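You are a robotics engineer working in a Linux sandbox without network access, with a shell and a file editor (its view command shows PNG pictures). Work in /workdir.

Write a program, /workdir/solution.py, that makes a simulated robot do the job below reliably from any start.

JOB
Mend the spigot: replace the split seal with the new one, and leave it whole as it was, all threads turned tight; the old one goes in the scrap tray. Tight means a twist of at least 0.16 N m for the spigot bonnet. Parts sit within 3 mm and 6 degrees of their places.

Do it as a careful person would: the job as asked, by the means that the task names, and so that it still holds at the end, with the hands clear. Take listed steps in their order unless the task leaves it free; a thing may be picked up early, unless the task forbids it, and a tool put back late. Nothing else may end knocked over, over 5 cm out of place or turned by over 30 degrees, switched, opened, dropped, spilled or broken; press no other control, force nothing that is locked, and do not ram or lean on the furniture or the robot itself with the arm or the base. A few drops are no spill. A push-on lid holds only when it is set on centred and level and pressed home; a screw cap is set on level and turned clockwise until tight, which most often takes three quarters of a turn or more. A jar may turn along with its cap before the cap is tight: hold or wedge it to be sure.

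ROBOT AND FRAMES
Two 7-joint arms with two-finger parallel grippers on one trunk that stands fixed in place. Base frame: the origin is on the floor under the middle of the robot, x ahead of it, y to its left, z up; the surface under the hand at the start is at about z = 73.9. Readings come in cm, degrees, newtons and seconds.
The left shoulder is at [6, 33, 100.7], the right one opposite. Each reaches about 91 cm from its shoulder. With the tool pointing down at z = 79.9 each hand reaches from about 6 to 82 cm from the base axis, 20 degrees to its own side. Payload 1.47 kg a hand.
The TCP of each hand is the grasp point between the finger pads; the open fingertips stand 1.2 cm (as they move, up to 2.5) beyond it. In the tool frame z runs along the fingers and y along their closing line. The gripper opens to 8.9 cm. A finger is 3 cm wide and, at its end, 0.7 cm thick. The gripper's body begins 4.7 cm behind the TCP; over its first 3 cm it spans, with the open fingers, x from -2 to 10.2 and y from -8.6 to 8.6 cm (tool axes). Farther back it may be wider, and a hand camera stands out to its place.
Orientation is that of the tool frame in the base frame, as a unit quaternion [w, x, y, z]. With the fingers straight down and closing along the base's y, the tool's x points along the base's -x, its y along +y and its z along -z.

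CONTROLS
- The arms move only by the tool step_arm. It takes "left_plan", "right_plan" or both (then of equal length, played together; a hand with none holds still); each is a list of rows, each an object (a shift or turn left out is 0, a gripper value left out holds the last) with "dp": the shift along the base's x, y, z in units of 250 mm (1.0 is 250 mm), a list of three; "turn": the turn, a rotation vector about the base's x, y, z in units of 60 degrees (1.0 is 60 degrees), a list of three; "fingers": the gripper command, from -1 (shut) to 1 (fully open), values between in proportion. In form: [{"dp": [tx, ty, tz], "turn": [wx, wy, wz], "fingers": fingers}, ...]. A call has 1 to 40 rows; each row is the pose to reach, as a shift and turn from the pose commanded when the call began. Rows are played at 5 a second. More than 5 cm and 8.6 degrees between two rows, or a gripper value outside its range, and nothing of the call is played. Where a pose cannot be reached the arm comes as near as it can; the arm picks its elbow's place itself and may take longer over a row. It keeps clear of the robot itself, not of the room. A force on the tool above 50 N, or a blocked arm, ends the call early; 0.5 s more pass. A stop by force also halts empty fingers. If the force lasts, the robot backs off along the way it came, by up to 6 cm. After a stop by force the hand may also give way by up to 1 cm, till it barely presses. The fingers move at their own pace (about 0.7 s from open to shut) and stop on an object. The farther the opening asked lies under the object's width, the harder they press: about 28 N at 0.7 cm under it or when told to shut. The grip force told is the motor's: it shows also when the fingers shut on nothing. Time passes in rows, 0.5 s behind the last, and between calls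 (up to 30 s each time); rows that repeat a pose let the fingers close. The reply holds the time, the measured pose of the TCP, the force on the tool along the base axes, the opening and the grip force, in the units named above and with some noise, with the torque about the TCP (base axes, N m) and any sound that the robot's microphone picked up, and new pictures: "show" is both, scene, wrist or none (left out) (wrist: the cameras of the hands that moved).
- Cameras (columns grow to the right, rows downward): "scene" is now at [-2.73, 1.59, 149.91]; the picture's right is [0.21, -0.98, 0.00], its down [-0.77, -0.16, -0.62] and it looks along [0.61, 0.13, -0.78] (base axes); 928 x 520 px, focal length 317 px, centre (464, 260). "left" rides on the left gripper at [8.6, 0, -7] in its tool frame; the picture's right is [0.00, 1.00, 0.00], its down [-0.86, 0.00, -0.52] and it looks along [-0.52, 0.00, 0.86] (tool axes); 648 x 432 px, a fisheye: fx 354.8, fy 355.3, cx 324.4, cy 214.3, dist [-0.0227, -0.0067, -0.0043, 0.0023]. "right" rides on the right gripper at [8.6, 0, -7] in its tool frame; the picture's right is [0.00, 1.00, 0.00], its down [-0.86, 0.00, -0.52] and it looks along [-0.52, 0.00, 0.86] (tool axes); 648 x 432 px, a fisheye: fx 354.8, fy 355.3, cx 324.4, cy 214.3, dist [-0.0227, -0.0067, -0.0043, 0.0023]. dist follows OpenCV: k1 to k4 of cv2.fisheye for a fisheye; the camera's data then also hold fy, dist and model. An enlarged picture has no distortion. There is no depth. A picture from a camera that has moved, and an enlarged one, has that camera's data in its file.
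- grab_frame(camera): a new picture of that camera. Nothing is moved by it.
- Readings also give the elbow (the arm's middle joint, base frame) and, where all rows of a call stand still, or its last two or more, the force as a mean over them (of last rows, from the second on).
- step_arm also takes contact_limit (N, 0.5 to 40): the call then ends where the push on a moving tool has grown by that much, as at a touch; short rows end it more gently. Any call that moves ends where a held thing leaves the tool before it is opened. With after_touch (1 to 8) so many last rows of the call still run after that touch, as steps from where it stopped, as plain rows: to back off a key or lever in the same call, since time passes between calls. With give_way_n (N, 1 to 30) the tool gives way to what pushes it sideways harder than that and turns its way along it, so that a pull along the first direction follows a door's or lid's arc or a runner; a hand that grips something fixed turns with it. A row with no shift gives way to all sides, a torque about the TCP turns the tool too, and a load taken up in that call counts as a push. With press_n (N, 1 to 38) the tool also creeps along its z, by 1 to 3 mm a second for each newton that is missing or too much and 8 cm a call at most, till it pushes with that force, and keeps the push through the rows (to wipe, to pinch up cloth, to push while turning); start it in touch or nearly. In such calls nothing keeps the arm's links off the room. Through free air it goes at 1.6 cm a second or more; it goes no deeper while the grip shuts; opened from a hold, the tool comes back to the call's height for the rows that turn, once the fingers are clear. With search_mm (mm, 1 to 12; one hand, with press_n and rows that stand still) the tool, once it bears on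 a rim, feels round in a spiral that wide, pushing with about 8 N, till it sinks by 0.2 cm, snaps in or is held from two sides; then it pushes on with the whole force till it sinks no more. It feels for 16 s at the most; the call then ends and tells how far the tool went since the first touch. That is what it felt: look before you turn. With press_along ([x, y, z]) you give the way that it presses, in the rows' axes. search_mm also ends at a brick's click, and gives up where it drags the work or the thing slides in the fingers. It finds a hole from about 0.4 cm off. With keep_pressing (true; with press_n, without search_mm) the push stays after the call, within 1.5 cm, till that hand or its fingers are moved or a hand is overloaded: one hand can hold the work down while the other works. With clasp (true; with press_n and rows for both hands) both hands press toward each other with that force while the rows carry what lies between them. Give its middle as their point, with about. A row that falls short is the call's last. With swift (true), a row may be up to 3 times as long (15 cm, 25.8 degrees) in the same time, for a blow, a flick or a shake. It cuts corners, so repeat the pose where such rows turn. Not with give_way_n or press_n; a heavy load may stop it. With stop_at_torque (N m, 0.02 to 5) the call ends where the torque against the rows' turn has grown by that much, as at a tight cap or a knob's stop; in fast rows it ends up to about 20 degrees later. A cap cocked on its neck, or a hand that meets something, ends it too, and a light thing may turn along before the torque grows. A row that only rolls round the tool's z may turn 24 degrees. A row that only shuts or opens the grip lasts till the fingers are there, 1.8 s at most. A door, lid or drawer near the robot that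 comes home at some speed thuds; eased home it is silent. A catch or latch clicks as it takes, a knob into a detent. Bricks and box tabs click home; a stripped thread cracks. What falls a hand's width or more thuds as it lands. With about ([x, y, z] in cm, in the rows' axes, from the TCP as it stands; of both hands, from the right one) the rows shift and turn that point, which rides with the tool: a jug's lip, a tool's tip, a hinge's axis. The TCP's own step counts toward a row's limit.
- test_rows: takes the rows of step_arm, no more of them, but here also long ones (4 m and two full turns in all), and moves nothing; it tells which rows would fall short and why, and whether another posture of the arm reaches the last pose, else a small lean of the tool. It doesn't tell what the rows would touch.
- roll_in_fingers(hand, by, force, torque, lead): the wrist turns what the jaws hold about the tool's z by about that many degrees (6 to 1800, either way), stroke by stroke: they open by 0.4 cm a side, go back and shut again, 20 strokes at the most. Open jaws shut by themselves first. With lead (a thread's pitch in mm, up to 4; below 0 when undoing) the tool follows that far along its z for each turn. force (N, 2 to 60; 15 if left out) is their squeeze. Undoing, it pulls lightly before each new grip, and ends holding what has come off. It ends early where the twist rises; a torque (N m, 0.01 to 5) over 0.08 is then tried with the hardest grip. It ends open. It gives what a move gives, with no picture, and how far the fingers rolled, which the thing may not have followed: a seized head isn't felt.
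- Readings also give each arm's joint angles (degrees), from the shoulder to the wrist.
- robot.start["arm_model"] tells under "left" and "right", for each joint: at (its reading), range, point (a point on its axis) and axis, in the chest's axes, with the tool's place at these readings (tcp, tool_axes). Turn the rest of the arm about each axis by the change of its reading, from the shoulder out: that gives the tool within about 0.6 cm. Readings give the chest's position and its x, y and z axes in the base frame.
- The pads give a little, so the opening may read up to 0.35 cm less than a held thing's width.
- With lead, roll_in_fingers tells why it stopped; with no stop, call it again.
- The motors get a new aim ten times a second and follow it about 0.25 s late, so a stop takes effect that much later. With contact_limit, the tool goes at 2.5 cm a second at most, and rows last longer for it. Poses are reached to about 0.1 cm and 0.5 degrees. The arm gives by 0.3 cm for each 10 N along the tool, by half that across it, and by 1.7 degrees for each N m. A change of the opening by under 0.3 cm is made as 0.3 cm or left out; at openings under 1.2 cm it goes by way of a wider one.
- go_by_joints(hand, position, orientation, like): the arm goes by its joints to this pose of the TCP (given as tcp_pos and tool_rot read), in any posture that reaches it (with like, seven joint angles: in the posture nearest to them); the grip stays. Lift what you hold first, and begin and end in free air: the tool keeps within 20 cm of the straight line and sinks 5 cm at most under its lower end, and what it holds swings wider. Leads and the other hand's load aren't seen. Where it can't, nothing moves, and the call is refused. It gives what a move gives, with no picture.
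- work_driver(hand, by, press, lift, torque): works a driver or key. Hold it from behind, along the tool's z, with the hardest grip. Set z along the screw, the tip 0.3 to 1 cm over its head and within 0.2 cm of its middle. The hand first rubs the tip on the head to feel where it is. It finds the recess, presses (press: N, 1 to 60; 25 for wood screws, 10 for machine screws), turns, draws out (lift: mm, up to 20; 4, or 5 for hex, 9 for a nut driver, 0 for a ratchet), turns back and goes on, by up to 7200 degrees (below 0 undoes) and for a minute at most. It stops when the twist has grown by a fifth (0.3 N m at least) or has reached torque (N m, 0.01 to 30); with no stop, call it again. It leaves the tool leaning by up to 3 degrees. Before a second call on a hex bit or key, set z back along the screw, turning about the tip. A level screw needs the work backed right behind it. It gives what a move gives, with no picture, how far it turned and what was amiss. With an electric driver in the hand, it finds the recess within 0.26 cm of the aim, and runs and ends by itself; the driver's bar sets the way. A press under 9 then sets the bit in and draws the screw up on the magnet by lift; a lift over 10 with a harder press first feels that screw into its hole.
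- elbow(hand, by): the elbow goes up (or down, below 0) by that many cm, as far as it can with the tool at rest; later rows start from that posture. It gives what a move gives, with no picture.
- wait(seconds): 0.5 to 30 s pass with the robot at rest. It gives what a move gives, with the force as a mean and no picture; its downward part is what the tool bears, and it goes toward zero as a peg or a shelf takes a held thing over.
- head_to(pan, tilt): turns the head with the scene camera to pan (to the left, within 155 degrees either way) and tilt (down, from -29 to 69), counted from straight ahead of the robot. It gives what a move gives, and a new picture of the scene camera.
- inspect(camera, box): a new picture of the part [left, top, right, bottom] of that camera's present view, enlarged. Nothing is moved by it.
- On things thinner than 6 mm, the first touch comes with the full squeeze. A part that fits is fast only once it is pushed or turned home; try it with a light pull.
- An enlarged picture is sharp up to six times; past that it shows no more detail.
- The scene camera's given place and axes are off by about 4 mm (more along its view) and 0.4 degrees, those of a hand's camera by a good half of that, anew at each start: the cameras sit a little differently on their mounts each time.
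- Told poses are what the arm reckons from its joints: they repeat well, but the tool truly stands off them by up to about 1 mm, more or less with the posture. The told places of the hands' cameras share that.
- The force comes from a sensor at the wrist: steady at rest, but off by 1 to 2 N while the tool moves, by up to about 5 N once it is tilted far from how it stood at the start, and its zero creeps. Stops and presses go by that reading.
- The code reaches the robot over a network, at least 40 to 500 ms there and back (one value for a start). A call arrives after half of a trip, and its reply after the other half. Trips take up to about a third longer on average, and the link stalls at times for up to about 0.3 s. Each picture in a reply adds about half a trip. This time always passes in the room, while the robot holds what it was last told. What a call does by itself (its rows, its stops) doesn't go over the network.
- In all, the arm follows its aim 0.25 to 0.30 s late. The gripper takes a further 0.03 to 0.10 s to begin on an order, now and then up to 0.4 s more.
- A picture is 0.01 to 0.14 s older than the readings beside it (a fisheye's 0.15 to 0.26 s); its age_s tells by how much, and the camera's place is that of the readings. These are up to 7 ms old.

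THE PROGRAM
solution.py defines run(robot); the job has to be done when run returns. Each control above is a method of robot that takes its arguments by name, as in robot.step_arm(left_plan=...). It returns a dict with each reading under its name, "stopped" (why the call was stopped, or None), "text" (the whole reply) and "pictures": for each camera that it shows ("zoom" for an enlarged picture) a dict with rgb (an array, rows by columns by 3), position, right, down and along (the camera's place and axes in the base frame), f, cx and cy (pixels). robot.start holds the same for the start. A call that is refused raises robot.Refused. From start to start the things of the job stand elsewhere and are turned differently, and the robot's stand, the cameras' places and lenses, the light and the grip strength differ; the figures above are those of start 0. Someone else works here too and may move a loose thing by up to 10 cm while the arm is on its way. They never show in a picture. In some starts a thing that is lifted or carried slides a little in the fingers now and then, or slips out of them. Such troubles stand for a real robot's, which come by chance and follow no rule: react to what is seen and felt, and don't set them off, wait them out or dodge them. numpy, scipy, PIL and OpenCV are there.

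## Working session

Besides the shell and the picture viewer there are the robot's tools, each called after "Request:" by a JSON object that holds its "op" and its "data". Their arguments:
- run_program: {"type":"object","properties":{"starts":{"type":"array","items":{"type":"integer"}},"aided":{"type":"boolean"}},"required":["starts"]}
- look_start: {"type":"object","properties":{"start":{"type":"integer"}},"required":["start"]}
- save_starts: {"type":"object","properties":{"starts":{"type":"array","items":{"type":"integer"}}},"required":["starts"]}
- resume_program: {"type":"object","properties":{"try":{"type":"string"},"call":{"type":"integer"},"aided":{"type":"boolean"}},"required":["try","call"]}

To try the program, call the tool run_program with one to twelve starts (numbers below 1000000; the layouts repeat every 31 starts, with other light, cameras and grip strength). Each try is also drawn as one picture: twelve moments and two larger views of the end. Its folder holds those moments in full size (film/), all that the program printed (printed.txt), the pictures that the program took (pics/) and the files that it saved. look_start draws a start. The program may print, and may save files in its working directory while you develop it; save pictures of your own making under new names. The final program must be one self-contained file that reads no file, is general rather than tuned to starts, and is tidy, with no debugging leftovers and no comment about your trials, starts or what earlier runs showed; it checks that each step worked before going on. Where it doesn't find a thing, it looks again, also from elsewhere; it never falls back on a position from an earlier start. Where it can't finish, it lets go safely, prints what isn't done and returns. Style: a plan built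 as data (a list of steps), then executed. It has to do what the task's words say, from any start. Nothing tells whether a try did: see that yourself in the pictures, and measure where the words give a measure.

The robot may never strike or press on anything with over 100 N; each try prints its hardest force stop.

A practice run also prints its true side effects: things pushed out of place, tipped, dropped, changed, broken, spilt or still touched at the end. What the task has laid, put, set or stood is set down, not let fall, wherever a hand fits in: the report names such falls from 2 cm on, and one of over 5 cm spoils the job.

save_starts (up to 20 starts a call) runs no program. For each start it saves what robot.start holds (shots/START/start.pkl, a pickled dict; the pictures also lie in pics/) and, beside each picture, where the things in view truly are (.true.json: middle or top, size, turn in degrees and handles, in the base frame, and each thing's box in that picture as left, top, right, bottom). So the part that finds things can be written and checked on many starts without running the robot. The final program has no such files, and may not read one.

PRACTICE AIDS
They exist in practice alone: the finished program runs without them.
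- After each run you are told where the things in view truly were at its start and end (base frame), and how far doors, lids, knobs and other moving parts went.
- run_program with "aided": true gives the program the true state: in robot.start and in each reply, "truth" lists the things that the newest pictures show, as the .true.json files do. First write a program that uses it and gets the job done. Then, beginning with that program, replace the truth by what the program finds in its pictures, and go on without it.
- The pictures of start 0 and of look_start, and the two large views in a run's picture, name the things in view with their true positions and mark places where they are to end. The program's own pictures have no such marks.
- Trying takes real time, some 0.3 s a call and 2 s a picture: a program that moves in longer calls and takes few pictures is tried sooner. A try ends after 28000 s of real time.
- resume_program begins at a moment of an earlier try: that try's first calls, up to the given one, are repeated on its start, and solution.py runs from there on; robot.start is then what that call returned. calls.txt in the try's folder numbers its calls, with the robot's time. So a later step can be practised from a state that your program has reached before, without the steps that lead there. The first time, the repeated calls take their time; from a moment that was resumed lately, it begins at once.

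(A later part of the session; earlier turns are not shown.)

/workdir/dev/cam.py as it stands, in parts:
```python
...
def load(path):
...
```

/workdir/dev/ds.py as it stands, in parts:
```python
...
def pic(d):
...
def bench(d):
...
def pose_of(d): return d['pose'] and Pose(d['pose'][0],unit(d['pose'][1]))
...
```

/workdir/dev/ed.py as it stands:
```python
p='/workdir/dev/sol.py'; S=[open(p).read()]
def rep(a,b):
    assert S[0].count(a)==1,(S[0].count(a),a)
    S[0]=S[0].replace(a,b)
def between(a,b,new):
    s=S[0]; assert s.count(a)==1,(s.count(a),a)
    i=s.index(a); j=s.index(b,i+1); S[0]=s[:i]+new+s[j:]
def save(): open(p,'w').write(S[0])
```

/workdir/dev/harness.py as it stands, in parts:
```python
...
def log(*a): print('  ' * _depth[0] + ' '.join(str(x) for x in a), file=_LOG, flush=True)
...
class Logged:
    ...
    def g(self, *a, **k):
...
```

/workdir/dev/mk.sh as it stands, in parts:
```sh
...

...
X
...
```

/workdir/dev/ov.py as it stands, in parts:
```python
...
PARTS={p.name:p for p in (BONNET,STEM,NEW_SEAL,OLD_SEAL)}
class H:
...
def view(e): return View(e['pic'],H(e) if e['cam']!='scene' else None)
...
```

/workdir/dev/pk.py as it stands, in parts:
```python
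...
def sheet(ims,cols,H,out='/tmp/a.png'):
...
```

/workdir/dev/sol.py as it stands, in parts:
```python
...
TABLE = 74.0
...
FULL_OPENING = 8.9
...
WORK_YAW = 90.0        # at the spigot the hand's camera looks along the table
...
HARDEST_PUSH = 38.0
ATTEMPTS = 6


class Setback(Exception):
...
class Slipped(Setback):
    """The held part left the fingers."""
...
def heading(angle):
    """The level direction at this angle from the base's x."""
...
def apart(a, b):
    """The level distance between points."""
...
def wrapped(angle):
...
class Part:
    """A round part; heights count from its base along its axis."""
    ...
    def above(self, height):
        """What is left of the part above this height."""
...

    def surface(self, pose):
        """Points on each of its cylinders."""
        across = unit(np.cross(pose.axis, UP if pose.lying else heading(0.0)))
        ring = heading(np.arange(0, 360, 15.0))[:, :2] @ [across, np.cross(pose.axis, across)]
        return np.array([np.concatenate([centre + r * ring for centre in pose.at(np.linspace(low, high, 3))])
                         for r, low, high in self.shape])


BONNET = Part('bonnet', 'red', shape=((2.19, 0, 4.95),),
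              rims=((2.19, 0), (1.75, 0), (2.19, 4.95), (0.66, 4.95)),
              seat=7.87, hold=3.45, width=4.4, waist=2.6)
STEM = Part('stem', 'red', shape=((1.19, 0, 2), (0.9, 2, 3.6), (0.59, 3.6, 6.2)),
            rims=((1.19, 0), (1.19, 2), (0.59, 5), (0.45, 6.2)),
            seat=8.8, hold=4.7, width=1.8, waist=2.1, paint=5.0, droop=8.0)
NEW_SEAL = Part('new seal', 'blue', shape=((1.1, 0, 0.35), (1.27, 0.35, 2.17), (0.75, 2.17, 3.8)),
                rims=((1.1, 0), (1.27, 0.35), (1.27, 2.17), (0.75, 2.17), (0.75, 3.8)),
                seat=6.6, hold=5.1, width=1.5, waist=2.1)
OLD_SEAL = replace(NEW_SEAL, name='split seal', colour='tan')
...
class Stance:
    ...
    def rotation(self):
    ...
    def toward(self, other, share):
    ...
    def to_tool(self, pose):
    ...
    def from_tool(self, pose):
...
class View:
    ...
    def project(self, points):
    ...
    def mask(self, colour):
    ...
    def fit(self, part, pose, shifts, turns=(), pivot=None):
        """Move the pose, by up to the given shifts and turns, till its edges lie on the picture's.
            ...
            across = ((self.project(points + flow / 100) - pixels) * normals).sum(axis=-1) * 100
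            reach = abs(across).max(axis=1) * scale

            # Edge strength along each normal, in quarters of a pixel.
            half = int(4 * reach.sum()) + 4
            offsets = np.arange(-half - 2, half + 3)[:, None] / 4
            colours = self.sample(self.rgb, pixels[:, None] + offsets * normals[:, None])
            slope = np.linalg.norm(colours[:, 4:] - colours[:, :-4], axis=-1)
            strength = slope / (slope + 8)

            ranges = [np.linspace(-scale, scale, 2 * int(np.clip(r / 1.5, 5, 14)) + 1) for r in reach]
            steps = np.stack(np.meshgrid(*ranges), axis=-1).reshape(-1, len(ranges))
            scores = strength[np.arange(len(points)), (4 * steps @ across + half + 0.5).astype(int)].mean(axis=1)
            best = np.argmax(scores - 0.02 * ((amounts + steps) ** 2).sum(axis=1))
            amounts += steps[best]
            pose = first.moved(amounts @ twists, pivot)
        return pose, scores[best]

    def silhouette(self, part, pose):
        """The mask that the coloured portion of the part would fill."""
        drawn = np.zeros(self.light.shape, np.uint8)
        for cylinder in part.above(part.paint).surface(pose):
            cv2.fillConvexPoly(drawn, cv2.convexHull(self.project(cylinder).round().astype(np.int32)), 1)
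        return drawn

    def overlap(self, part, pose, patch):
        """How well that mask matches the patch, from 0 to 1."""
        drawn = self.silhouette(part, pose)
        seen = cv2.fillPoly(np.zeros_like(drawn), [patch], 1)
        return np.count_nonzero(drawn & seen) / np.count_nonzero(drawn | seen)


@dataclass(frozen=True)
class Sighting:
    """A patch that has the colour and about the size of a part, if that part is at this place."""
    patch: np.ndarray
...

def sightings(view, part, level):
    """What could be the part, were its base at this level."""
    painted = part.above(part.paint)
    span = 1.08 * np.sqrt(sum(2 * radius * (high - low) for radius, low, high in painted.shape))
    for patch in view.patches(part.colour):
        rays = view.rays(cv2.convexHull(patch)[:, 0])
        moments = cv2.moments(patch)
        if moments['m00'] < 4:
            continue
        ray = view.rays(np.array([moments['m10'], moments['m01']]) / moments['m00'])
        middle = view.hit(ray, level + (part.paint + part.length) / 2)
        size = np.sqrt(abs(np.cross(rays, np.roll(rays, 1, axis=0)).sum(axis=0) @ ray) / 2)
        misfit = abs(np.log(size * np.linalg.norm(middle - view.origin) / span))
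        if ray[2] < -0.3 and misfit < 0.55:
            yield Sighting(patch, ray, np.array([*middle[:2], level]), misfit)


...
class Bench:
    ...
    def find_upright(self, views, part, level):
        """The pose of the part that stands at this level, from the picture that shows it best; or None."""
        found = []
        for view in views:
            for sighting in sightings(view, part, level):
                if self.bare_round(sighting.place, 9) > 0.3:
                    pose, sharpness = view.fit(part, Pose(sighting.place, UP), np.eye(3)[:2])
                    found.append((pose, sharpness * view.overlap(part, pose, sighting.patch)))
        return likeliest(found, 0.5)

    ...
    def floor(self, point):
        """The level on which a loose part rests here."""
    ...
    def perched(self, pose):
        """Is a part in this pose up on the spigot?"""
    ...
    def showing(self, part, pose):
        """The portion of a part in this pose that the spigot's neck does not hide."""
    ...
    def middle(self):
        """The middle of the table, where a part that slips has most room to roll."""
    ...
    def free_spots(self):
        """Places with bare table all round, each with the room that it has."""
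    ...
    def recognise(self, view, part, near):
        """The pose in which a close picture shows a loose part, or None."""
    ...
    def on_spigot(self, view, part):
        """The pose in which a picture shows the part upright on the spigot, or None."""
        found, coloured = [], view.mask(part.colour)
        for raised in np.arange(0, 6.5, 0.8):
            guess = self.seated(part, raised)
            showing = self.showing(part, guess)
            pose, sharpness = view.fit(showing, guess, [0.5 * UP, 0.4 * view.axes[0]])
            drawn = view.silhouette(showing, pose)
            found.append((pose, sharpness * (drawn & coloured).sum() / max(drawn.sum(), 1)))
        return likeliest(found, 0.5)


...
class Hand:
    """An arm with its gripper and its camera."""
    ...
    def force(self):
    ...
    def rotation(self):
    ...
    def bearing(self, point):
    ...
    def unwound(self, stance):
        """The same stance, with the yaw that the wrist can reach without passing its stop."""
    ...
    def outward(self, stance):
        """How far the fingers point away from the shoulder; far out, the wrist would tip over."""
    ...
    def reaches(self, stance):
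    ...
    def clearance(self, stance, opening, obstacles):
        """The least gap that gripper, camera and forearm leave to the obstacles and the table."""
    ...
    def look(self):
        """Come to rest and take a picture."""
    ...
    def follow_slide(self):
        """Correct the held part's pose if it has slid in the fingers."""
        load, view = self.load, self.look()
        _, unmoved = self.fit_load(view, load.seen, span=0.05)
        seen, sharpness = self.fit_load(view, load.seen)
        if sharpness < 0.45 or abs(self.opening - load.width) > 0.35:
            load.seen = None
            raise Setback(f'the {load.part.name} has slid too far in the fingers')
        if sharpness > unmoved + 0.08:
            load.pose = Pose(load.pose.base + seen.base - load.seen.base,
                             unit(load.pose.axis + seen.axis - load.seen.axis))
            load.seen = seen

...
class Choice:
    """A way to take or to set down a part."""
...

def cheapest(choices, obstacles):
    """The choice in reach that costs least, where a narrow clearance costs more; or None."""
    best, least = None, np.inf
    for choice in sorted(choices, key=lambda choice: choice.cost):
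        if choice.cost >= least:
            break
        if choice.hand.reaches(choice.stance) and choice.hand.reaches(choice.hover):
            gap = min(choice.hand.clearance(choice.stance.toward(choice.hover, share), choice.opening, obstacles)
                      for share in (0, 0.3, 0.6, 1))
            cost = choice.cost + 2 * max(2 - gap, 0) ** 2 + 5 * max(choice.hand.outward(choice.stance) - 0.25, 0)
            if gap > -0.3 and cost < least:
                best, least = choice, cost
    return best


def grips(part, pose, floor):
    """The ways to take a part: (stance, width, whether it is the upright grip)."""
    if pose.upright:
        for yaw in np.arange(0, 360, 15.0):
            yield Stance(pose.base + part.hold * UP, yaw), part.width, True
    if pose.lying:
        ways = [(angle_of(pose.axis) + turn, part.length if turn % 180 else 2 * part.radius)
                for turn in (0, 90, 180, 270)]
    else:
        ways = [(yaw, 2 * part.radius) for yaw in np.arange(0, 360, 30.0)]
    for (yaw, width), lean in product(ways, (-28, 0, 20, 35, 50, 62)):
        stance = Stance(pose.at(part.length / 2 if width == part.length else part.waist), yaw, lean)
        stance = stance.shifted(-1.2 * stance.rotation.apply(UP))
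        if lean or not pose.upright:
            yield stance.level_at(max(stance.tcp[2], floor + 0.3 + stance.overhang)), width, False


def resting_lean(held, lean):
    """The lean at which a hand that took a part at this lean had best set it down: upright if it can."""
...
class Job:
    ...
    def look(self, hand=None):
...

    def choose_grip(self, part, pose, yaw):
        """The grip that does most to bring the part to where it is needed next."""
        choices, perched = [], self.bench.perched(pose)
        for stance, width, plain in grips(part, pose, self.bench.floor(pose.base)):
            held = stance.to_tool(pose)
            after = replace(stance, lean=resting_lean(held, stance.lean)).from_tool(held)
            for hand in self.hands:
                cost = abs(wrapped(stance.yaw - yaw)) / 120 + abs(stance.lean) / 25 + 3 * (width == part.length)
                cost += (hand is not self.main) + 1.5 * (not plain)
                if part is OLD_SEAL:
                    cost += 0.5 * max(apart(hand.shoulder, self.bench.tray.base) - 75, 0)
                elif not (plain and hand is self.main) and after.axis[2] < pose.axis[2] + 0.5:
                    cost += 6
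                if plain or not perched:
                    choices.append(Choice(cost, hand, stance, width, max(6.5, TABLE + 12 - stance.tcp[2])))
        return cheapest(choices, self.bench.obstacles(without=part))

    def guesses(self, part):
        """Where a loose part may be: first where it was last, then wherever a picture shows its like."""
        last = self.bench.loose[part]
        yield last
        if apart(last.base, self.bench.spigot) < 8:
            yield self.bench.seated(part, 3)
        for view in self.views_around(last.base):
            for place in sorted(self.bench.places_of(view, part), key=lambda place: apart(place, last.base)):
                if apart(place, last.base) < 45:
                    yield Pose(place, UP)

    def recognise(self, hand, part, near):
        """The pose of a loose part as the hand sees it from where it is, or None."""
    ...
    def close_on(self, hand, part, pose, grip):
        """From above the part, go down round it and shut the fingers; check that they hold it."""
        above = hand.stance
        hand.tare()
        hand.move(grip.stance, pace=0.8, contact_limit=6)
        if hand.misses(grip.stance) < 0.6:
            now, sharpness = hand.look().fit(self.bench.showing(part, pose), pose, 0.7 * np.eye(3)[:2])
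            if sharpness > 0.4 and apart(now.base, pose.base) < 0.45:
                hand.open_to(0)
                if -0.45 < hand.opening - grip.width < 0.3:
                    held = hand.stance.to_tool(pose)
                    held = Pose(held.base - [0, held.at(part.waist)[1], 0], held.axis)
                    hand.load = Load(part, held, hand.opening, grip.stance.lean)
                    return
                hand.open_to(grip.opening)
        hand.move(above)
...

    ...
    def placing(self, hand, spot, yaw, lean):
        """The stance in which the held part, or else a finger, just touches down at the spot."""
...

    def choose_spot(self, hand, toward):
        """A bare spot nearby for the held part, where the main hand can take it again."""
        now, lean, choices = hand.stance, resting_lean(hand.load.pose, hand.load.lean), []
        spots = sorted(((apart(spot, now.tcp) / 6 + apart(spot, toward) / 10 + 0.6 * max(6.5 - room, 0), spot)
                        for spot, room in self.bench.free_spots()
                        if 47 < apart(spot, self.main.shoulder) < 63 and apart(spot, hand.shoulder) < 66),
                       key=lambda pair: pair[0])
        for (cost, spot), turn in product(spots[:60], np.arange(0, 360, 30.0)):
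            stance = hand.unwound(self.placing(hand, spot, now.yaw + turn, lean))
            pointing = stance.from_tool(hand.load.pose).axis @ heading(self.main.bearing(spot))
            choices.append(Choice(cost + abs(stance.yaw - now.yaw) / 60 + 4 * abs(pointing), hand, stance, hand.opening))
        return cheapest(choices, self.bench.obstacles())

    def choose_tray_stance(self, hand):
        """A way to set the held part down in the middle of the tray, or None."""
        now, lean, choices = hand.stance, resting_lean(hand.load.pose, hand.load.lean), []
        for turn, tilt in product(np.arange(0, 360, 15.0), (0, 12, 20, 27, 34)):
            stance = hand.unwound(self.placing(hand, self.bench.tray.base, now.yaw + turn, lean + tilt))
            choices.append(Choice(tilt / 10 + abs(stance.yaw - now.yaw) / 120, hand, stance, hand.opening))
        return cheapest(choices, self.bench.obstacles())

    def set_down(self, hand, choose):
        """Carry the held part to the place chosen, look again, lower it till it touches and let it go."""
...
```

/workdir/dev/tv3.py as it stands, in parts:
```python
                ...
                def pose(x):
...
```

```bash
cd /workdir/dev; cp sol.py sol_v2.py; cat > e1.py <<'X'
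from ed import *
rep("""NEW_SEAL = Part('new seal', 'blue', shape=((1.1, 0, 0.35), (1.27, 0.35, 2.17), (0.75, 2.17, 3.8)),
                rims=((1.1, 0), (1.27, 0.35), (1.27, 2.17), (0.75, 2.17), (0.75, 3.8)),""",
"""NEW_SEAL = Part('new seal', 'blue', shape=((0.93, 0, 0.3), (1.27, 0.3, 2.17), (0.78, 2.17, 3.77)),
                rims=((0.93, 0), (1.27, 0.3), (1.27, 2.17), (0.78, 2.17), (0.7, 3.77)),""")
rep("""            strength = slope / (slope + 8)
""","""            strength = slope / (slope + np.minimum(2 + 0.06 * colours[:, 2:-2].max(axis=-1), 8))
""")
between("    def silhouette(self, part, pose):","    def overlap(",'''    def silhouette(self, part, pose):
        """The mask that the coloured portion of the part would fill."""
        layers = [(part.above(part.paint), 1)]
        if (self.origin - pose.base) @ pose.axis < part.paint:
            layers.append((part.below(part.paint), 0))
        drawn = np.zeros(self.light.shape, np.uint8)
        for portion, value in layers:
            for cylinder in portion.surface(pose):
                cv2.fillConvexPoly(drawn, cv2.convexHull(self.project(cylinder).round().astype(np.int32)), value)
        return drawn

    def coverage(self, part, pose):
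        """The share of that mask that has the part's colour."""
        drawn = self.silhouette(part, pose)
        return np.count_nonzero(drawn & self.mask(part.colour)) / max(np.count_nonzero(drawn), 1)

''')
rep('''    def surface(self, pose):''','''    def below(self, height):
        return replace(self, shape=tuple((r, low, min(high, height)) for r, low, high in self.shape if low < height))

    def surface(self, pose):''')
rep('''        found, coloured = [], view.mask(part.colour)
''','''        found = []
''')
rep('''            drawn = view.silhouette(showing, pose)
            found.append((pose, sharpness * (drawn & coloured).sum() / max(drawn.sum(), 1)))
''','''            found.append((pose, sharpness * view.coverage(showing, pose)))
''')
rep('''def sightings(view, part, level):
    """What could be the part, were its base at this level."""''','''def sightings(view, part, level):
    """What could be the part, were its base at this level. An unpainted portion may hide some of it."""''')
rep('''        misfit = abs(np.log(size * np.linalg.norm(middle - view.origin) / span))
        if ray[2] < -0.3 and misfit < 0.55:
            yield Sighting(patch, ray, np.array([*middle[:2], level]), misfit)
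''','''        excess = np.log(size * np.linalg.norm(middle - view.origin) / span)
        if ray[2] < -0.3 and (-1.0 if part.paint else -0.55) < excess < 0.55:
            yield Sighting(patch, ray, np.array([*middle[:2], level]), abs(excess))
''')
save()
X
python e1.py
cat > t7.py <<'X'
from ds import *
import sol, collections
from multiprocessing import Pool
D=pickle.load(open('/tmp/ds.pkl','rb'))
S=[]
def lk(found,least):
    found=list(found); S.append(sorted(found,key=lambda p:-p[1])); return max([(None, least), *found], key=lambda pair: pair[1])[0]
sol.likeliest=lk
def job(i):
    d=D[i]; e=pic(d); v=view(e); b=bench(d); part=PARTS[d['part']]; pose=pose_of(d); S.clear()
    cls='none' if pose is None else 'perched' if b.perched(pose) else 'lying' if pose.lying else 'up' if pose.upright else 'down'
    if d['kind']=='close':
        sh=b.showing(part,pose); now,s=v.fit(sh,pose,0.7*np.eye(3)[:2]); return (d['kind'],d['part'],cls),(s,v.coverage(sh,now),v.coverage(sh,pose),apart(now.base,pose.base)),i
    if d['kind']=='fit_load':
        st=H(e).stance; x,y,z=st.rotation.as_matrix().T
        _,s=v.fit(part,st.from_tool(pose),[.6*x,z],[14*y],st.tcp+1.2*z); return (d['kind'],d['part'],''),(s,),i
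    if d['kind']=='on_spigot':
        r=b.on_spigot(v,part); return (d['kind'],d['part'],cls),(S[-1][0][1],np.linalg.norm(r.base-pose.base) if r and pose else 0),i
    r=b.recognise(v,part,e['pos']); F=S[-1]
    if not F: return (d['kind'],d['part'],cls),(0,0,0),i
    other=max([p[1] for p in F if p[0].axis@F[0][0].axis<0.8 or np.linalg.norm(p[0].base-F[0][0].base)>1],default=0)
    return (d['kind'],d['part'],cls),(F[0][1],F[0][1]-other,np.linalg.norm(r.base-pose.base) if r and pose else 0),i
if __name__=='__main__':
    with Pool(2) as pool: R=pool.map(job,[i for i,d in enumerate(D) if len(sys.argv)<2 or d['kind'] in sys.argv[1:]],8)
    pickle.dump(R,open('/tmp/R.pkl','wb'))
    G=collections.defaultdict(list)
    for k,v,i in R: G[k].append(v)
    for k in sorted(G): a=np.array(G[k],float); print('%-36s %3d'%(' '.join(k),len(a)),' | '.join('%.2f %.2f %.2f'%(c.min(),np.median(c),c.max()) for c in a.T))
X
time python t7.py
```

```text
close bonnet down                      2 0.74 0.75 0.77 | 0.95 0.97 0.99 | 0.94 0.96 0.97 | 0.06 0.06 0.06
close bonnet lying                    23 0.45 0.62 0.81 | 0.91 0.98 0.99 | 0.91 0.98 0.99 | 0.00 0.04 0.14
close bonnet perched                  50 0.64 0.69 0.73 | 0.72 0.83 0.91 | 0.72 0.82 0.90 | 0.00 0.04 0.10
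close bonnet up                       26 0.19 0.73 0.78 | 0.00 0.96 0.98 | 0.00 0.96 0.98 | 0.00 0.04 0.72
close new seal lying                  10 0.45 0.56 0.80 | 0.75 0.91 0.97 | 0.75 0.89 0.97 | 0.01 0.14 0.19
close new seal up                     38 0.12 0.68 0.77 | 0.00 0.90 0.94 | 0.00 0.90 0.94 | 0.00 0.04 0.35
close split seal lying                 8 0.39 0.59 0.72 | 0.75 0.82 0.94 | 0.75 0.83 0.94 | 0.06 0.08 0.16
close split seal perched              26 0.67 0.73 0.78 | 0.87 0.91 0.94 | 0.86 0.90 0.96 | 0.01 0.06 0.18
close stem lying                       9 0.66 0.67 0.78 | 0.88 0.89 0.91 | 0.86 0.89 0.91 | 0.01 0.04 0.08
close stem perched                    27 0.62 0.70 0.74 | 0.68 0.76 0.97 | 0.67 0.75 0.95 | 0.01 0.05 0.13
close stem up                         26 0.62 0.67 0.70 | 0.68 0.82 0.84 | 0.68 0.81 0.84 | 0.00 0.04 0.10
fit_load bonnet                       57 0.44 0.70 0.81
fit_load new seal                     49 0.51 0.68 0.78
fit_load split seal                    6 0.43 0.58 0.72
fit_load stem                         44 0.59 0.71 0.81
on_spigot bonnet none                 29 0.00 0.00 0.15 | 0.00 0.00 0.00
on_spigot bonnet perched              74 0.04 0.67 0.71 | 0.00 0.01 0.03
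on_spigot new seal none               29 0.00 0.00 0.00 | 0.00 0.00 0.00
on_spigot new seal perched            24 0.64 0.69 0.73 | 0.03 0.04 0.07
on_spigot split seal none              8 0.00 0.00 0.00 | 0.00 0.00 0.00
on_spigot split seal perched          26 0.59 0.65 0.67 | 0.00 0.05 0.09
on_spigot stem none                   34 0.00 0.00 0.00 | 0.00 0.00 0.00
on_spigot stem perched                52 0.60 0.70 0.77 | 0.00 0.01 0.03
recognise bonnet down                  5 0.70 0.74 0.79 | 0.07 0.11 0.12 | 0.00 0.01 0.01
recognise bonnet lying                50 0.47 0.73 0.80 | 0.00 0.10 0.20 | 0.00 0.00 0.03
recognise bonnet none                  8 0.00 0.00 0.34 | 0.00 0.00 0.00 | 0.00 0.00 0.00
recognise bonnet up                   79 0.70 0.75 0.79 | 0.18 0.21 0.23 | 0.00 0.00 0.02
recognise new seal down                1 0.49 0.49 0.49 | 0.08 0.08 0.08 | 3.07 3.07 3.07
recognise new seal lying              24 0.48 0.60 0.76 | 0.08 0.30 0.32 | 0.00 0.03 0.24
recognise new seal none                3 0.26 0.40 0.40 | 0.01 0.05 0.05 | 0.00 0.00 0.00
recognise new seal up                 77 0.48 0.66 0.71 | 0.03 0.19 0.24 | 0.00 0.02 0.09
recognise split seal lying            31 0.44 0.55 0.68 | 0.11 0.21 0.36 | 0.01 0.02 0.11
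recognise split seal none              1 0.46 0.46 0.46 | 0.13 0.13 0.13 | 0.00 0.00 0.00
recognise split seal up               21 0.45 0.62 0.66 | 0.14 0.19 0.22 | 0.01 0.03 0.07
recognise stem lying                  25 0.55 0.67 0.74 | 0.18 0.29 0.43 | 0.00 0.01 0.06
recognise stem none                   12 0.00 0.57 0.61 | 0.00 0.33 0.36 | 0.00 0.00 0.00
recognise stem perched                 2 0.24 0.24 0.24 | 0.13 0.13 0.14 | 0.00 0.01 0.02
recognise stem up                     75 0.56 0.63 0.67 | 0.30 0.41 0.46 | 0.00 0.00 0.01
real	1m57.709s
user	3m51.646s
sys	0m1.834s
```

```bash
cd /workdir/dev; cat > t8.py <<'X'
from ds import *
D=pickle.load(open('/tmp/ds.pkl','rb')); R=pickle.load(open('/tmp/R.pkl','rb')); ims=[]
for k,v,i in R:
    d=D[i]
    if (k[0]=='on_spigot' and k[2]=='perched' and v[0]<0.5) or (k[0]=='recognise' and ('new seal'==k[1] and (v[1]<0.12 or k[2]=='none') or k[1]=='bonnet' and k[2]=='lying' and v[1]<0.04 or k[1:]==('stem','perched'))) or (k[0]=='close' and v[1]<0.5) or (k[0]=='fit_load' and v[0]<0.5):
        print(d['run'],d['n'],k,np.round(v,2),d['pose'])
        e=pic(d); im=e['pic']['rgb'][::-1,::-1,::-1].copy(); cv2.putText(im,'%s %d %s'%(d['run'][-7:],d['n'],k[0][:3]),(5,35),0,1.2,(255,0,255),3); ims.append(im)
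sheet(ims,5,260)
X
python t8.py
```

```text
016_start0 143 ('recognise', 'stem', 'perched') [0.24 0.14 0.02] (array([64.99,  9.95, 82.88]), array([0., 0., 1.]))
016_start0 144 ('recognise', 'stem', 'perched') [0.24 0.13 0.  ] (array([64.96,  9.95, 82.88]), array([0., 0., 1.]))
016_start13 39 ('on_spigot', 'bonnet', 'perched') [0.04 0.  ] (array([60.01,  0.04, 82.89]), array([0., 0., 1.]))
016_start8 90 ('close', 'new seal', 'up') [0.12 0.   0.   0.35] (array([62.6 , -3.54, 74.  ]), array([0., 0., 1.]))
017_start11 155 ('close', 'bonnet', 'up') [0.19 0.   0.   0.72] (array([64.02, 18.02, 74.  ]), array([0., 0., 1.]))
017_start14 96 ('close', 'new seal', 'up') [0.16 0.   0.   0.13] (array([42.88, 13.95, 74.  ]), array([0., 0., 1.]))
018_start16 43 ('recognise', 'bonnet', 'lying') [0.74 0.   0.  ] (array([63.31, 16.95, 76.19]), array([0.55, 0.83, 0.  ]))
018_start16 133 ('recognise', 'new seal', 'lying') [0.48 0.08 0.24] (array([57.03,  8.  , 75.72]), array([-0.43, -0.9 ,  0.  ]))
018_start16 135 ('recognise', 'new seal', 'down') [0.49 0.08 3.07] (array([56.28,  6.47, 78.25]), array([ 0.,  0., -1.]))
018_start16 141 ('recognise', 'new seal', 'none') [0.4  0.05 0.  ] None
018_start16 143 ('recognise', 'new seal', 'none') [0.4  0.05 0.  ] None
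018_start16 147 ('recognise', 'new seal', 'up') [0.48 0.03 0.09] (array([56.2 ,  6.1 , 74.45]), array([0., 0., 1.]))
018_start17 292 ('recognise', 'bonnet', 'lying') [0.62 0.02 0.02] (array([37.1 ,  0.27, 76.19]), array([0.48, 0.88, 0.  ]))
018_start19 134 ('fit_load', 'split seal', '') [0.43] (array([-2.53,  0.  ,  2.03]), array([ 1.  , -0.  , -0.01]))
018_start19 170 ('recognise', 'new seal', 'none') [0.26 0.01 0.  ] None
018_start20 43 ('recognise', 'bonnet', 'lying') [0.69 0.01 0.02] (array([55.25, 20.13, 76.19]), array([-0.2 ,  0.98,  0.  ]))
018_start20 100 ('fit_load', 'split seal', '') [0.43] (array([-0.23, -2.1 ,  1.95]), array([-0.04,  1.  , -0.01]))
018_start20 270 ('recognise', 'bonnet', 'lying') [0.49 0.04 0.02] (array([55.26, 19.68, 76.19]), array([-0.19,  0.98,  0.  ]))
018_start20 273 ('recognise', 'bonnet', 'lying') [0.47 0.04 0.  ] (array([55.32, 19.68, 76.19]), array([-0.21,  0.98,  0.  ]))
018_start23 242 ('recognise', 'bonnet', 'lying') [0.76 0.   0.  ] (array([52.73, 11.25, 76.19]), array([-0.22,  0.97,  0.  ]))
018_start23 253 ('fit_load', 'bonnet', '') [0.5] (array([ 2.52, -0.01,  1.23]), array([-1.  ,  0.  ,  0.01]))
018_start23 483 ('fit_load', 'bonnet', '') [0.49] (array([ 2.63, -0.03,  1.22]), array([-1.  ,  0.01,  0.  ]))
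018_start23 521 ('fit_load', 'bonnet', '') [0.44] (array([2.61, 0.01, 1.29]), array([-1.  , -0.01, -0.  ]))
018_start23 559 ('fit_load', 'bonnet', '') [0.5] (array([ 2.54, -0.02,  1.26]), array([-1.  ,  0.01,  0.  ]))
018_start23 636 ('recognise', 'bonnet', 'lying') [0.68 0.01 0.03] (array([55.98, 19.49, 76.19]), array([0.5 , 0.87, 0.  ]))
```

View /tmp/a.png

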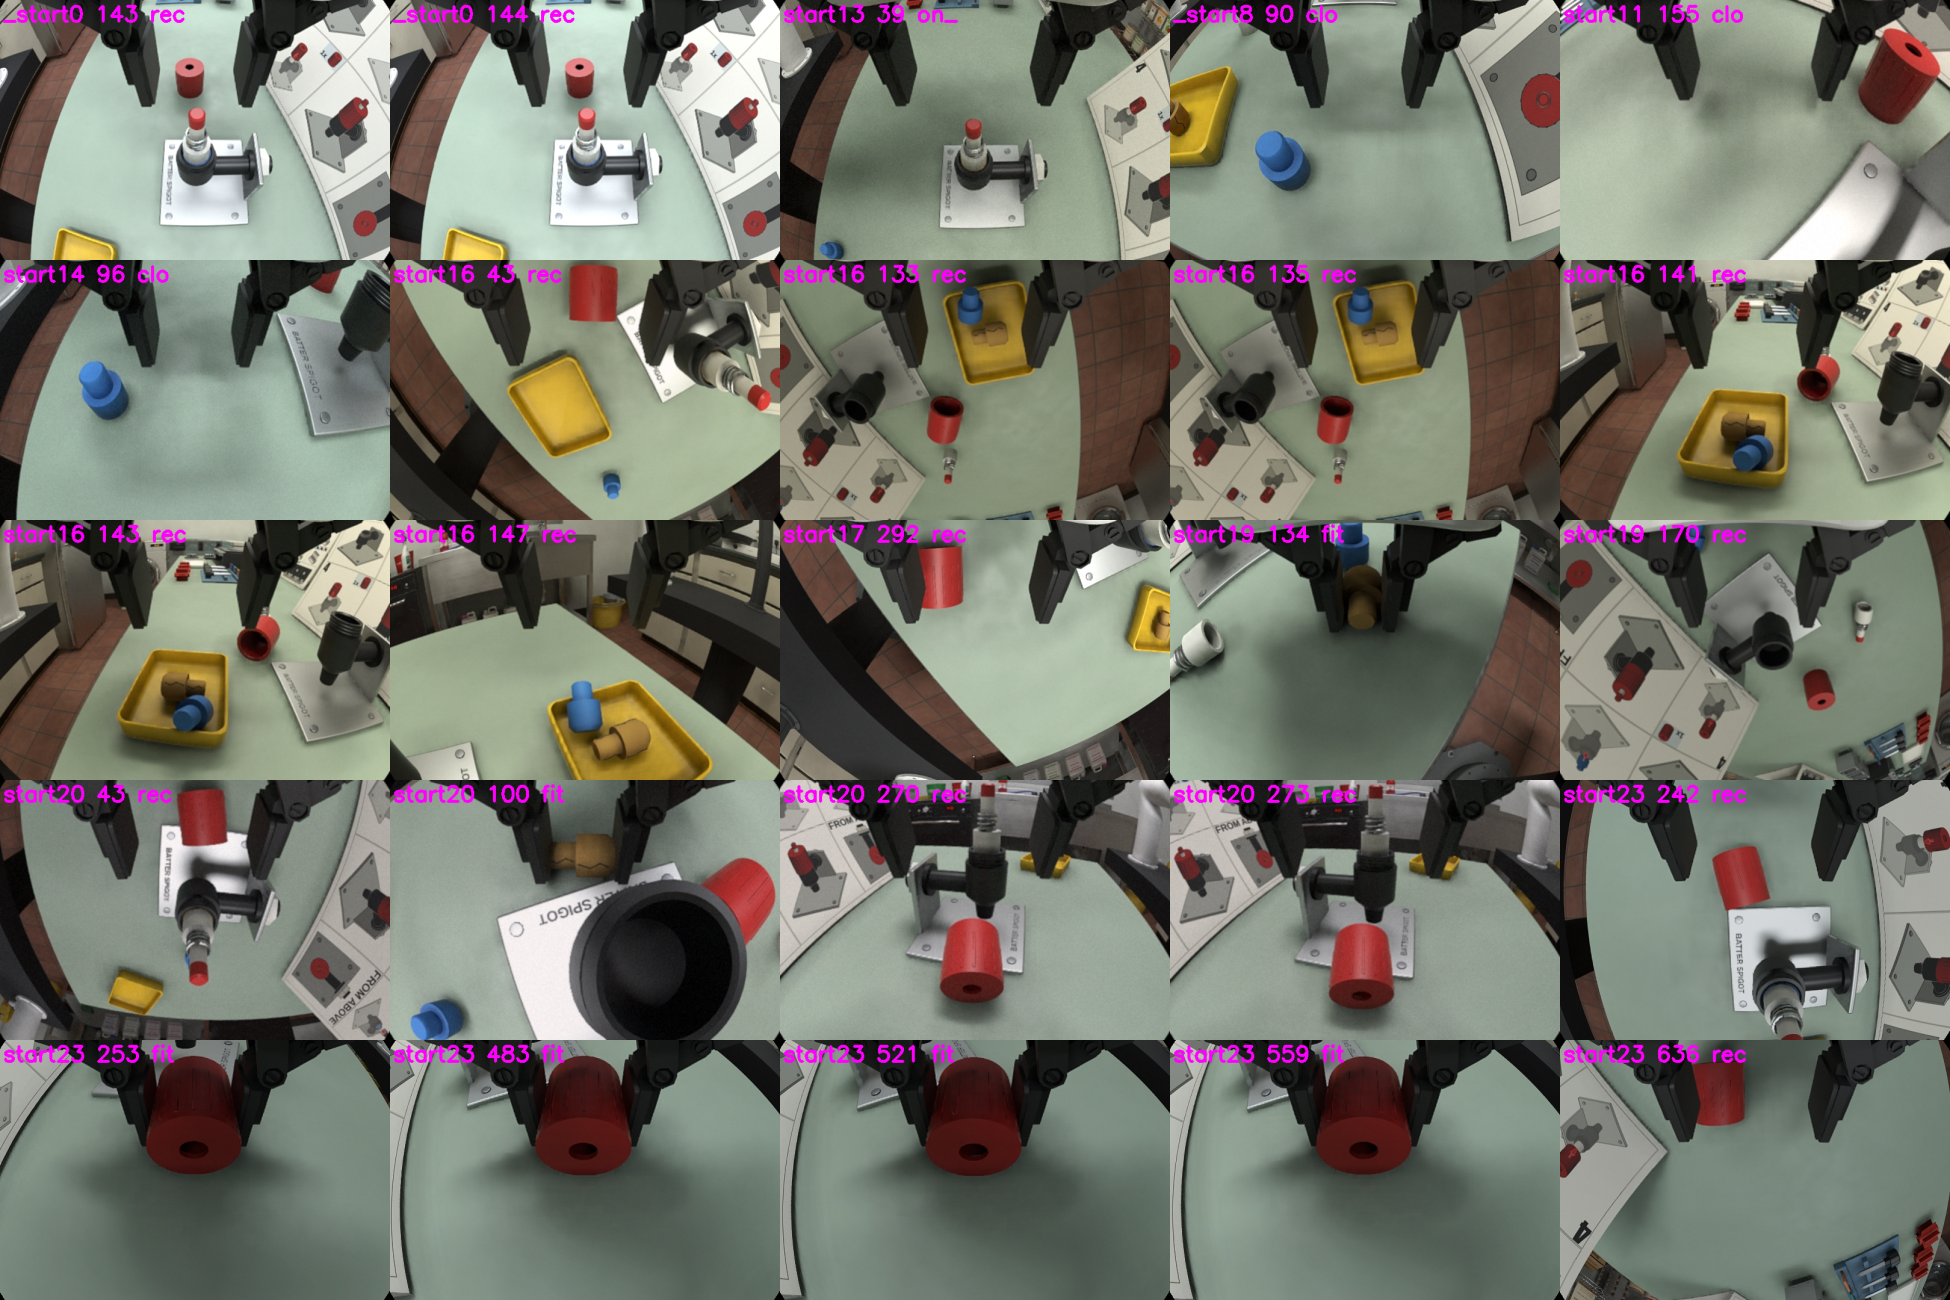

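```bash
cd /workdir/dev; cat > e2.py <<'X'
from ed import *
rep('''            now, sharpness = hand.look().fit(self.bench.showing(part, pose), pose, 0.7 * np.eye(3)[:2])
            if sharpness > 0.4 and apart(now.base, pose.base) < 0.45:
''','''            view, showing = hand.look(), self.bench.showing(part, pose)
            now, _ = view.fit(showing, pose, 0.7 * np.eye(3)[:2])
            if view.coverage(showing, now) > 0.5 and apart(now.base, pose.base) < 0.45:
''')
rep("if sharpness < 0.45 or abs(self.opening","if sharpness < 0.4 or abs(self.opening")
between("def cheapest(choices, obstacles):","def grips(",'''def cheapest(choices, obstacles, leads_on=None):
    """The choice in reach that costs least, or None. A narrow clearance costs more, as does a dead end."""
    best, least = None, np.inf
    for choice in sorted(choices, key=lambda choice: choice.cost):
        hand = choice.hand
        if choice.cost >= least:
            break
        if hand.reaches(choice.stance) and hand.reaches(choice.hover):
            gap = min(hand.clearance(choice.stance.toward(choice.hover, share), choice.opening, obstacles)
                      for share in (0, 0.3, 0.6, 1))
            cost = choice.cost + 2 * max(2 - gap, 0) ** 2 + 5 * max(hand.outward(choice.stance) - 0.25, 0)
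            if gap > -0.3 and cost < least:
                cost += 0 if leads_on is None or leads_on(choice) else DEAD_END
                best, least = min((best, least), (choice, cost), key=lambda pair: pair[1])
    return best


''')
between("    def choose_grip(self, part, pose, yaw):","    def guesses(",'''    def grip_choices(self, part, pose, yaw):
        """The ways to take a loose part, each with whether it gets the part on to where it is needed."""
        for stance, width, plain in grips(part, pose, self.bench.floor(pose.base)):
            held = stance.to_tool(pose)
            after = replace(stance, lean=resting_lean(held, stance.lean)).from_tool(held)
            for hand in self.hands if plain or not self.bench.perched(pose) else ():
                cost = abs(wrapped(stance.yaw - yaw)) / 120 + abs(stance.lean) / 25 + 3 * (width == part.length)
                cost += (hand is not self.main) + 1.5 * (not plain)
                if part is OLD_SEAL:
                    helps = apart(hand.shoulder, self.bench.tray.base) < 76
                else:
                    helps = (plain and hand is self.main) or after.axis[2] > pose.axis[2] + 0.5
                lift = max(6.5, TABLE + 12 - stance.tcp[2])
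                yield Choice(cost + (0 if helps else DEAD_END), hand, stance, width, lift), helps

    def choose_grip(self, part, pose, yaw):
        choices = [choice for choice, _ in self.grip_choices(part, pose, yaw)]
        return cheapest(choices, self.bench.obstacles(without=part))

''')
between("    def choose_spot(self, hand, toward):","    def choose_tray_stance(",'''    def choose_spot(self, hand, toward):
        """A bare spot nearby for the held part, where it will offer a grip that gets it on."""
        now, load, obstacles = hand.stance, hand.load, self.bench.obstacles()

        def leads_on(choice):
            pose = choice.stance.from_tool(load.pose)
            return pose.upright or cheapest([grip for grip, helps in self.grip_choices(load.part, pose, WORK_YAW)
                                             if helps], obstacles)

        spots = sorted(((apart(spot, now.tcp) / 6 + apart(spot, toward) / 10 + 0.6 * max(6.5 - room, 0), spot)
                        for spot, room in self.bench.free_spots()
                        if 47 < apart(spot, self.main.shoulder) < 63 and apart(spot, hand.shoulder) < 66),
                       key=lambda pair: pair[0])
        choices, lean = [], resting_lean(load.pose, load.lean)
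        for (cost, spot), turn in product(spots[:60], np.arange(0, 360, 30.0)):
            stance = hand.unwound(self.placing(hand, spot, now.yaw + turn, lean))
            pointing = stance.from_tool(load.pose).axis @ heading(self.main.bearing(spot))
            cost += abs(stance.yaw - now.yaw) / 60 + 4 * abs(pointing)
            choices.append(Choice(cost, hand, stance, hand.opening))
        return cheapest(choices, obstacles, leads_on)

''')
rep("ATTEMPTS = 6\n","ATTEMPTS = 6\nDEAD_END = 7.0         # the cost of a grip or a place that gets a part no further\n")
save()
X
python e2.py
cat > mis2.py <<'X'


# ======================= dev mischief: let go somewhere along the natural way =======================
def mischief(g):
    seed = int(abs(g.start['left_tcp_pos'][0]) * 100 + abs(g.start['right_tcp_pos'][1]) * 1e4) + SALT
    rng = np.random.default_rng(seed)
    plan = {}
    for p in PARTS_:
        back = p in (BONNET, STEM) and rng.random() < 0.5
        plan[p.name] = [back, rng.uniform(*WAY)]
    play = Hand.play
    def pl(self, rows, **options):
        load, bench = self.load, g.job.bench
        if load and load.part.name in plan and 'dp' in rows[0] and not options and self.force[2] > -4:
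            back, left = plan[load.part.name]
            if load.part in (OLD_SEAL, NEW_SEAL) or back == (NEW_SEAL in bench.fitted):
                ways = np.cumsum(np.linalg.norm(np.diff([[0, 0, 0]] + [r['dp'] for r in rows], axis=0), axis=1)) * 25
                if ways[-1] < left: plan[load.part.name][1] -= ways[-1]
                else:
                    k = int(np.argmax(ways >= left)); del plan[load.part.name]
                    f = float(np.clip(2 * (self.opening + 1.5) / FULL_OPENING - 1, -1, 1))
                    k0 = max(k - 1, 0)
                    rows = rows[:k0] + [dict(r, fingers=f) for r in rows[k0:k + 2]]; rows += rows[-1:]
                    log('MISCHIEF drop', load.part.name, 'back' if back else 'out', 'at', self.stance.tcp + 25 * np.array(rows[k]['dp']), 'rel', self.stance.tcp + 25 * np.array(rows[k]['dp']) - bench.spigot)
                    self.load = None; play(self, rows); self.load = load
                    raise Slipped('dropped on purpose')
        return play(self, rows, **options)
    Hand.play = pl
SALT, WAY, PARTS_ = 0, (2, 30), (BONNET, STEM, OLD_SEAL, NEW_SEAL)
X
./mk.sh dev/mis1.py
```

```text
built
```

Request:
{"op": "run_program", "data": {"starts": [19,22,23], "aided": true}}

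```text
start 19: the program ran to its end; ended at 779 s after 342 calls; force stops 0; side effects: none; picture: runs/019_start19/film.png
truly, at the start (base frame, cm): new seal middle [52.5, -0.6, 75.9], turned -37.0 degrees; spigot stem middle [65.0, 5.0, 85.9], turned -90.0 degrees; spigot bonnet middle [65.0, 5.0, 84.4], turned -90.0 degrees; scrap top [64.6, -17.9, 74.4], turned -64.0 degrees; scrap tray middle [64.6, -17.9, 75.1], turned -64.0 degrees
truly, at the end (base frame, cm): spigot stem middle [65.0, 5.0, 85.9], turned -122.0 degrees; spigot bonnet middle [65.0, 5.0, 84.4], turned 141.0 degrees; split seal middle [63.7, -18.4, 75.7], turned -64.0 degrees; scrap top [64.6, -17.9, 74.4], turned -64.0 degrees; portion wheel middle [47.2, 58.0, 76.1], turned -90.0 degrees; dispenser knob middle [58.9, 58.9, 76.2], turned -90.0 degrees; portion wheel middle [47.2, 66.5, 76.1], turned -90.0 degrees; granola name card middle [65.5, 58.9, 76.1], turned -90.0 degrees; dispenser knob middle [58.9, 66.5, 76.2], turned -90.0 degrees; drying rest middle [60.0, 66.5, 74.9], turned -90.0 degrees; wheel chute middle [73.5, 57.5, 77.3], turned -90.0 degrees; almonds name card middle [65.5, 66.5, 76.1], turned -90.0 degrees; dispenser knob middle [58.9, 74.1, 76.2], turned -90.0 degrees; wheel chute middle [73.5, 66.5, 77.3], turned -90.0 degrees; scrap tray middle [64.6, -17.9, 75.1], turned -64.0 degrees
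Setback: dropped on purpose.
Setback: dropped on purpose.
Setback: dropped on purpose.
Setback: dropped on purpose.
The spigot is mended.
calls 342 time 780 cpu 16

start 22: the program ran to its end; ended at 908 s after 337 calls; force stops 0; side effects: none; picture: runs/019_start22/film.png
truly, at the start (base frame, cm): new seal middle [35.1, -1.6, 75.9], turned 33.0 degrees; spigot stem middle [55.0, 10.0, 85.9], turned -90.0 degrees; spigot bonnet middle [55.0, 10.0, 84.4], turned -90.0 degrees; scrap top [53.6, -5.7, 74.4], turned 122.0 degrees; scrap tray middle [53.6, -5.7, 75.1], turned 122.0 degrees
truly, at the end (base frame, cm): spigot stem middle [55.0, 10.0, 85.9], turned -150.0 degrees; spigot bonnet middle [55.0, 10.0, 84.4], turned -8.0 degrees; split seal middle [52.8, -6.1, 75.7], turned 118.0 degrees; scrap top [53.7, -5.7, 74.4], turned 122.0 degrees; dispenser knob middle [48.9, 63.9, 76.2], turned -90.0 degrees; granola name card middle [55.5, 63.9, 76.1], turned -90.0 degrees; portion wheel middle [37.2, 63.0, 76.1], turned -90.0 degrees; wheel chute middle [63.5, 62.5, 77.3], turned -90.0 degrees; dispenser knob middle [48.9, 71.5, 76.2], turned -90.0 degrees; almonds name card middle [55.5, 71.5, 76.1], turned -90.0 degrees; drying rest middle [50.0, 71.5, 74.9], turned -90.0 degrees; portion wheel middle [37.2, 71.5, 76.1], turned -90.0 degrees; wheel chute middle [63.5, 71.5, 77.3], turned -90.0 degrees
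Setback: dropped on purpose.
Setback: dropped on purpose.
Setback: dropped on purpose.
Setback: dropped on purpose.
The spigot is mended.
calls 337 time 908 cpu 16

start 23: the program ran to its end; ended at 855 s after 362 calls; force stops 0; side effects: none; picture: runs/019_start23/film.png
truly, at the start (base frame, cm): new seal middle [49.4, -12.7, 75.9], turned 52.0 degrees; spigot stem middle [55.0, 5.0, 85.9], turned -90.0 degrees; spigot bonnet middle [55.0, 5.0, 84.4], turned -90.0 degrees; scrap top [58.3, -11.7, 74.4], turned -88.0 degrees; spigot leaflet middle [78.2, 4.5, 87.3], turned -82.0 degrees; scrap tray middle [58.3, -11.7, 75.1], turned -88.0 degrees
truly, at the end (base frame, cm): spigot stem middle [55.0, 5.0, 85.9], turned 73.0 degrees; spigot bonnet middle [55.0, 5.0, 84.4], turned 134.0 degrees; split seal middle [58.1, -11.7, 75.7], turned 100.0 degrees; scrap top [58.3, -11.7, 74.4], turned -88.0 degrees; dispenser knob middle [48.9, 58.9, 76.2], turned -90.0 degrees; granola name card middle [55.5, 58.9, 76.1], turned -90.0 degrees; portion wheel middle [37.2, 58.0, 76.1], turned -90.0 degrees; wheel chute middle [63.5, 57.5, 77.3], turned -90.0 degrees; dispenser knob middle [48.9, 66.5, 76.2], turned -90.0 degrees; almonds name card middle [55.5, 66.5, 76.1], turned -90.0 degrees; drying rest middle [50.0, 66.5, 74.9], turned -90.0 degrees; portion wheel middle [37.2, 66.5, 76.1], turned -90.0 degrees; wheel chute middle [63.5, 66.5, 77.3], turned -90.0 degrees; dispenser knob middle [48.9, 74.1, 76.2], turned -90.0 degrees
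Setback: dropped on purpose.
Setback: dropped on purpose.
Setback: dropped on purpose.
Setback: dropped on purpose.
The spigot is mended.
calls 362 time 855 cpu 20
```

```bash
cd /workdir; python dev/sm.py 019 12 | cut -c1-220; dev/mk.sh dev/mis2.py
```

```text
019_start19 342 calls pipe  [ 0.99 -0.1   0.   ] Fmax 22 Tmax 0.52 err [0.34 0.48 0.11] spig #114:.45/.33 #276:.44/.44 #283:.65/.65 load min 0.42 elbows 3
      #55 MISCHIEF drop stem S([54.64 13.85 78.44] y59 l55) r 13 a 152
      #60 !! set_down Slipped dropped on purpose
      #77 MISCHIEF drop split seal S([52.8   5.44 80.56] y73 l55) r 13 a 192 flip
      #81 !! set_down Slipped dropped on purpose
      #129 MISCHIEF drop new seal S([61.36 -2.76 79.72] y232 l70) r 5 a 254
      #135 !! lower_on Slipped dropped on purpose
      #151 go_b l t=
      #248 step l t=search
      #266 MISCHIEF drop bonnet S([55.2  13.65 80.38] y251 l55) r 14 a 132
      #272 !! lower_on Slipped dropped on purpose
019_start22 337 calls pipe  [1.   0.05 0.   ] Fmax 24 Tmax 0.30 err [0.12 0.11 0.12] spig #48:.61/.61 #284:.72/.65 load min 0.52 elbows 1
      #32 MISCHIEF drop bonnet S([43.61  8.56 80.56] y227 l55) r 10 a 180
      #38 !! set_down Slipped dropped on purpose
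      #81 MISCHIEF drop split seal S([65.26 27.35 77.92] y92 l65) r 17 a 53
      #85 !! set_down Slipped dropped on purpose
      #125 MISCHIEF drop new seal S([57.38 -4.8  80.04] y233 l65) r 13 a 291 flip
      #131 !! lower_on Slipped dropped on purpose
      #227 MISCHIEF drop stem S([46.34 25.47 77.71] y70 l70) r 16 a 128 flip
      #231 !! lower_on Slipped dropped on purpose
019_start23 362 calls pipe  [1.   0.09 0.   ] Fmax 24 Tmax 0.29 err [0.11 0.26 0.09] spig #242:.80/.79 #245:.80/.80 #260:.78/.77 #264:.71/.64 #280:.75/.68 #300:.76/.75 load min 0.56 elbows 3
      #34 MISCHIEF drop bonnet S([49.08 15.86 78.17] y86 l70) r 11 a 124 flip
      #41 !! set_down Slipped dropped on purpose
      #57 MISCHIEF drop stem S([48.21 -0.51 79.29] y228 l55) r 6 a 215
      #63 !! set_down Slipped dropped on purpose
      #80 MISCHIEF drop split seal S([42.78 10.83 77.69] y251 l65) r 14 a 140 flip
      #86 !! set_down Slipped dropped on purpose
      #133 MISCHIEF drop new seal S([56.72 19.86 78.51] y69 l55) r 12 a 87
      #139 !! lower_on Slipped dropped on purpose
built
```

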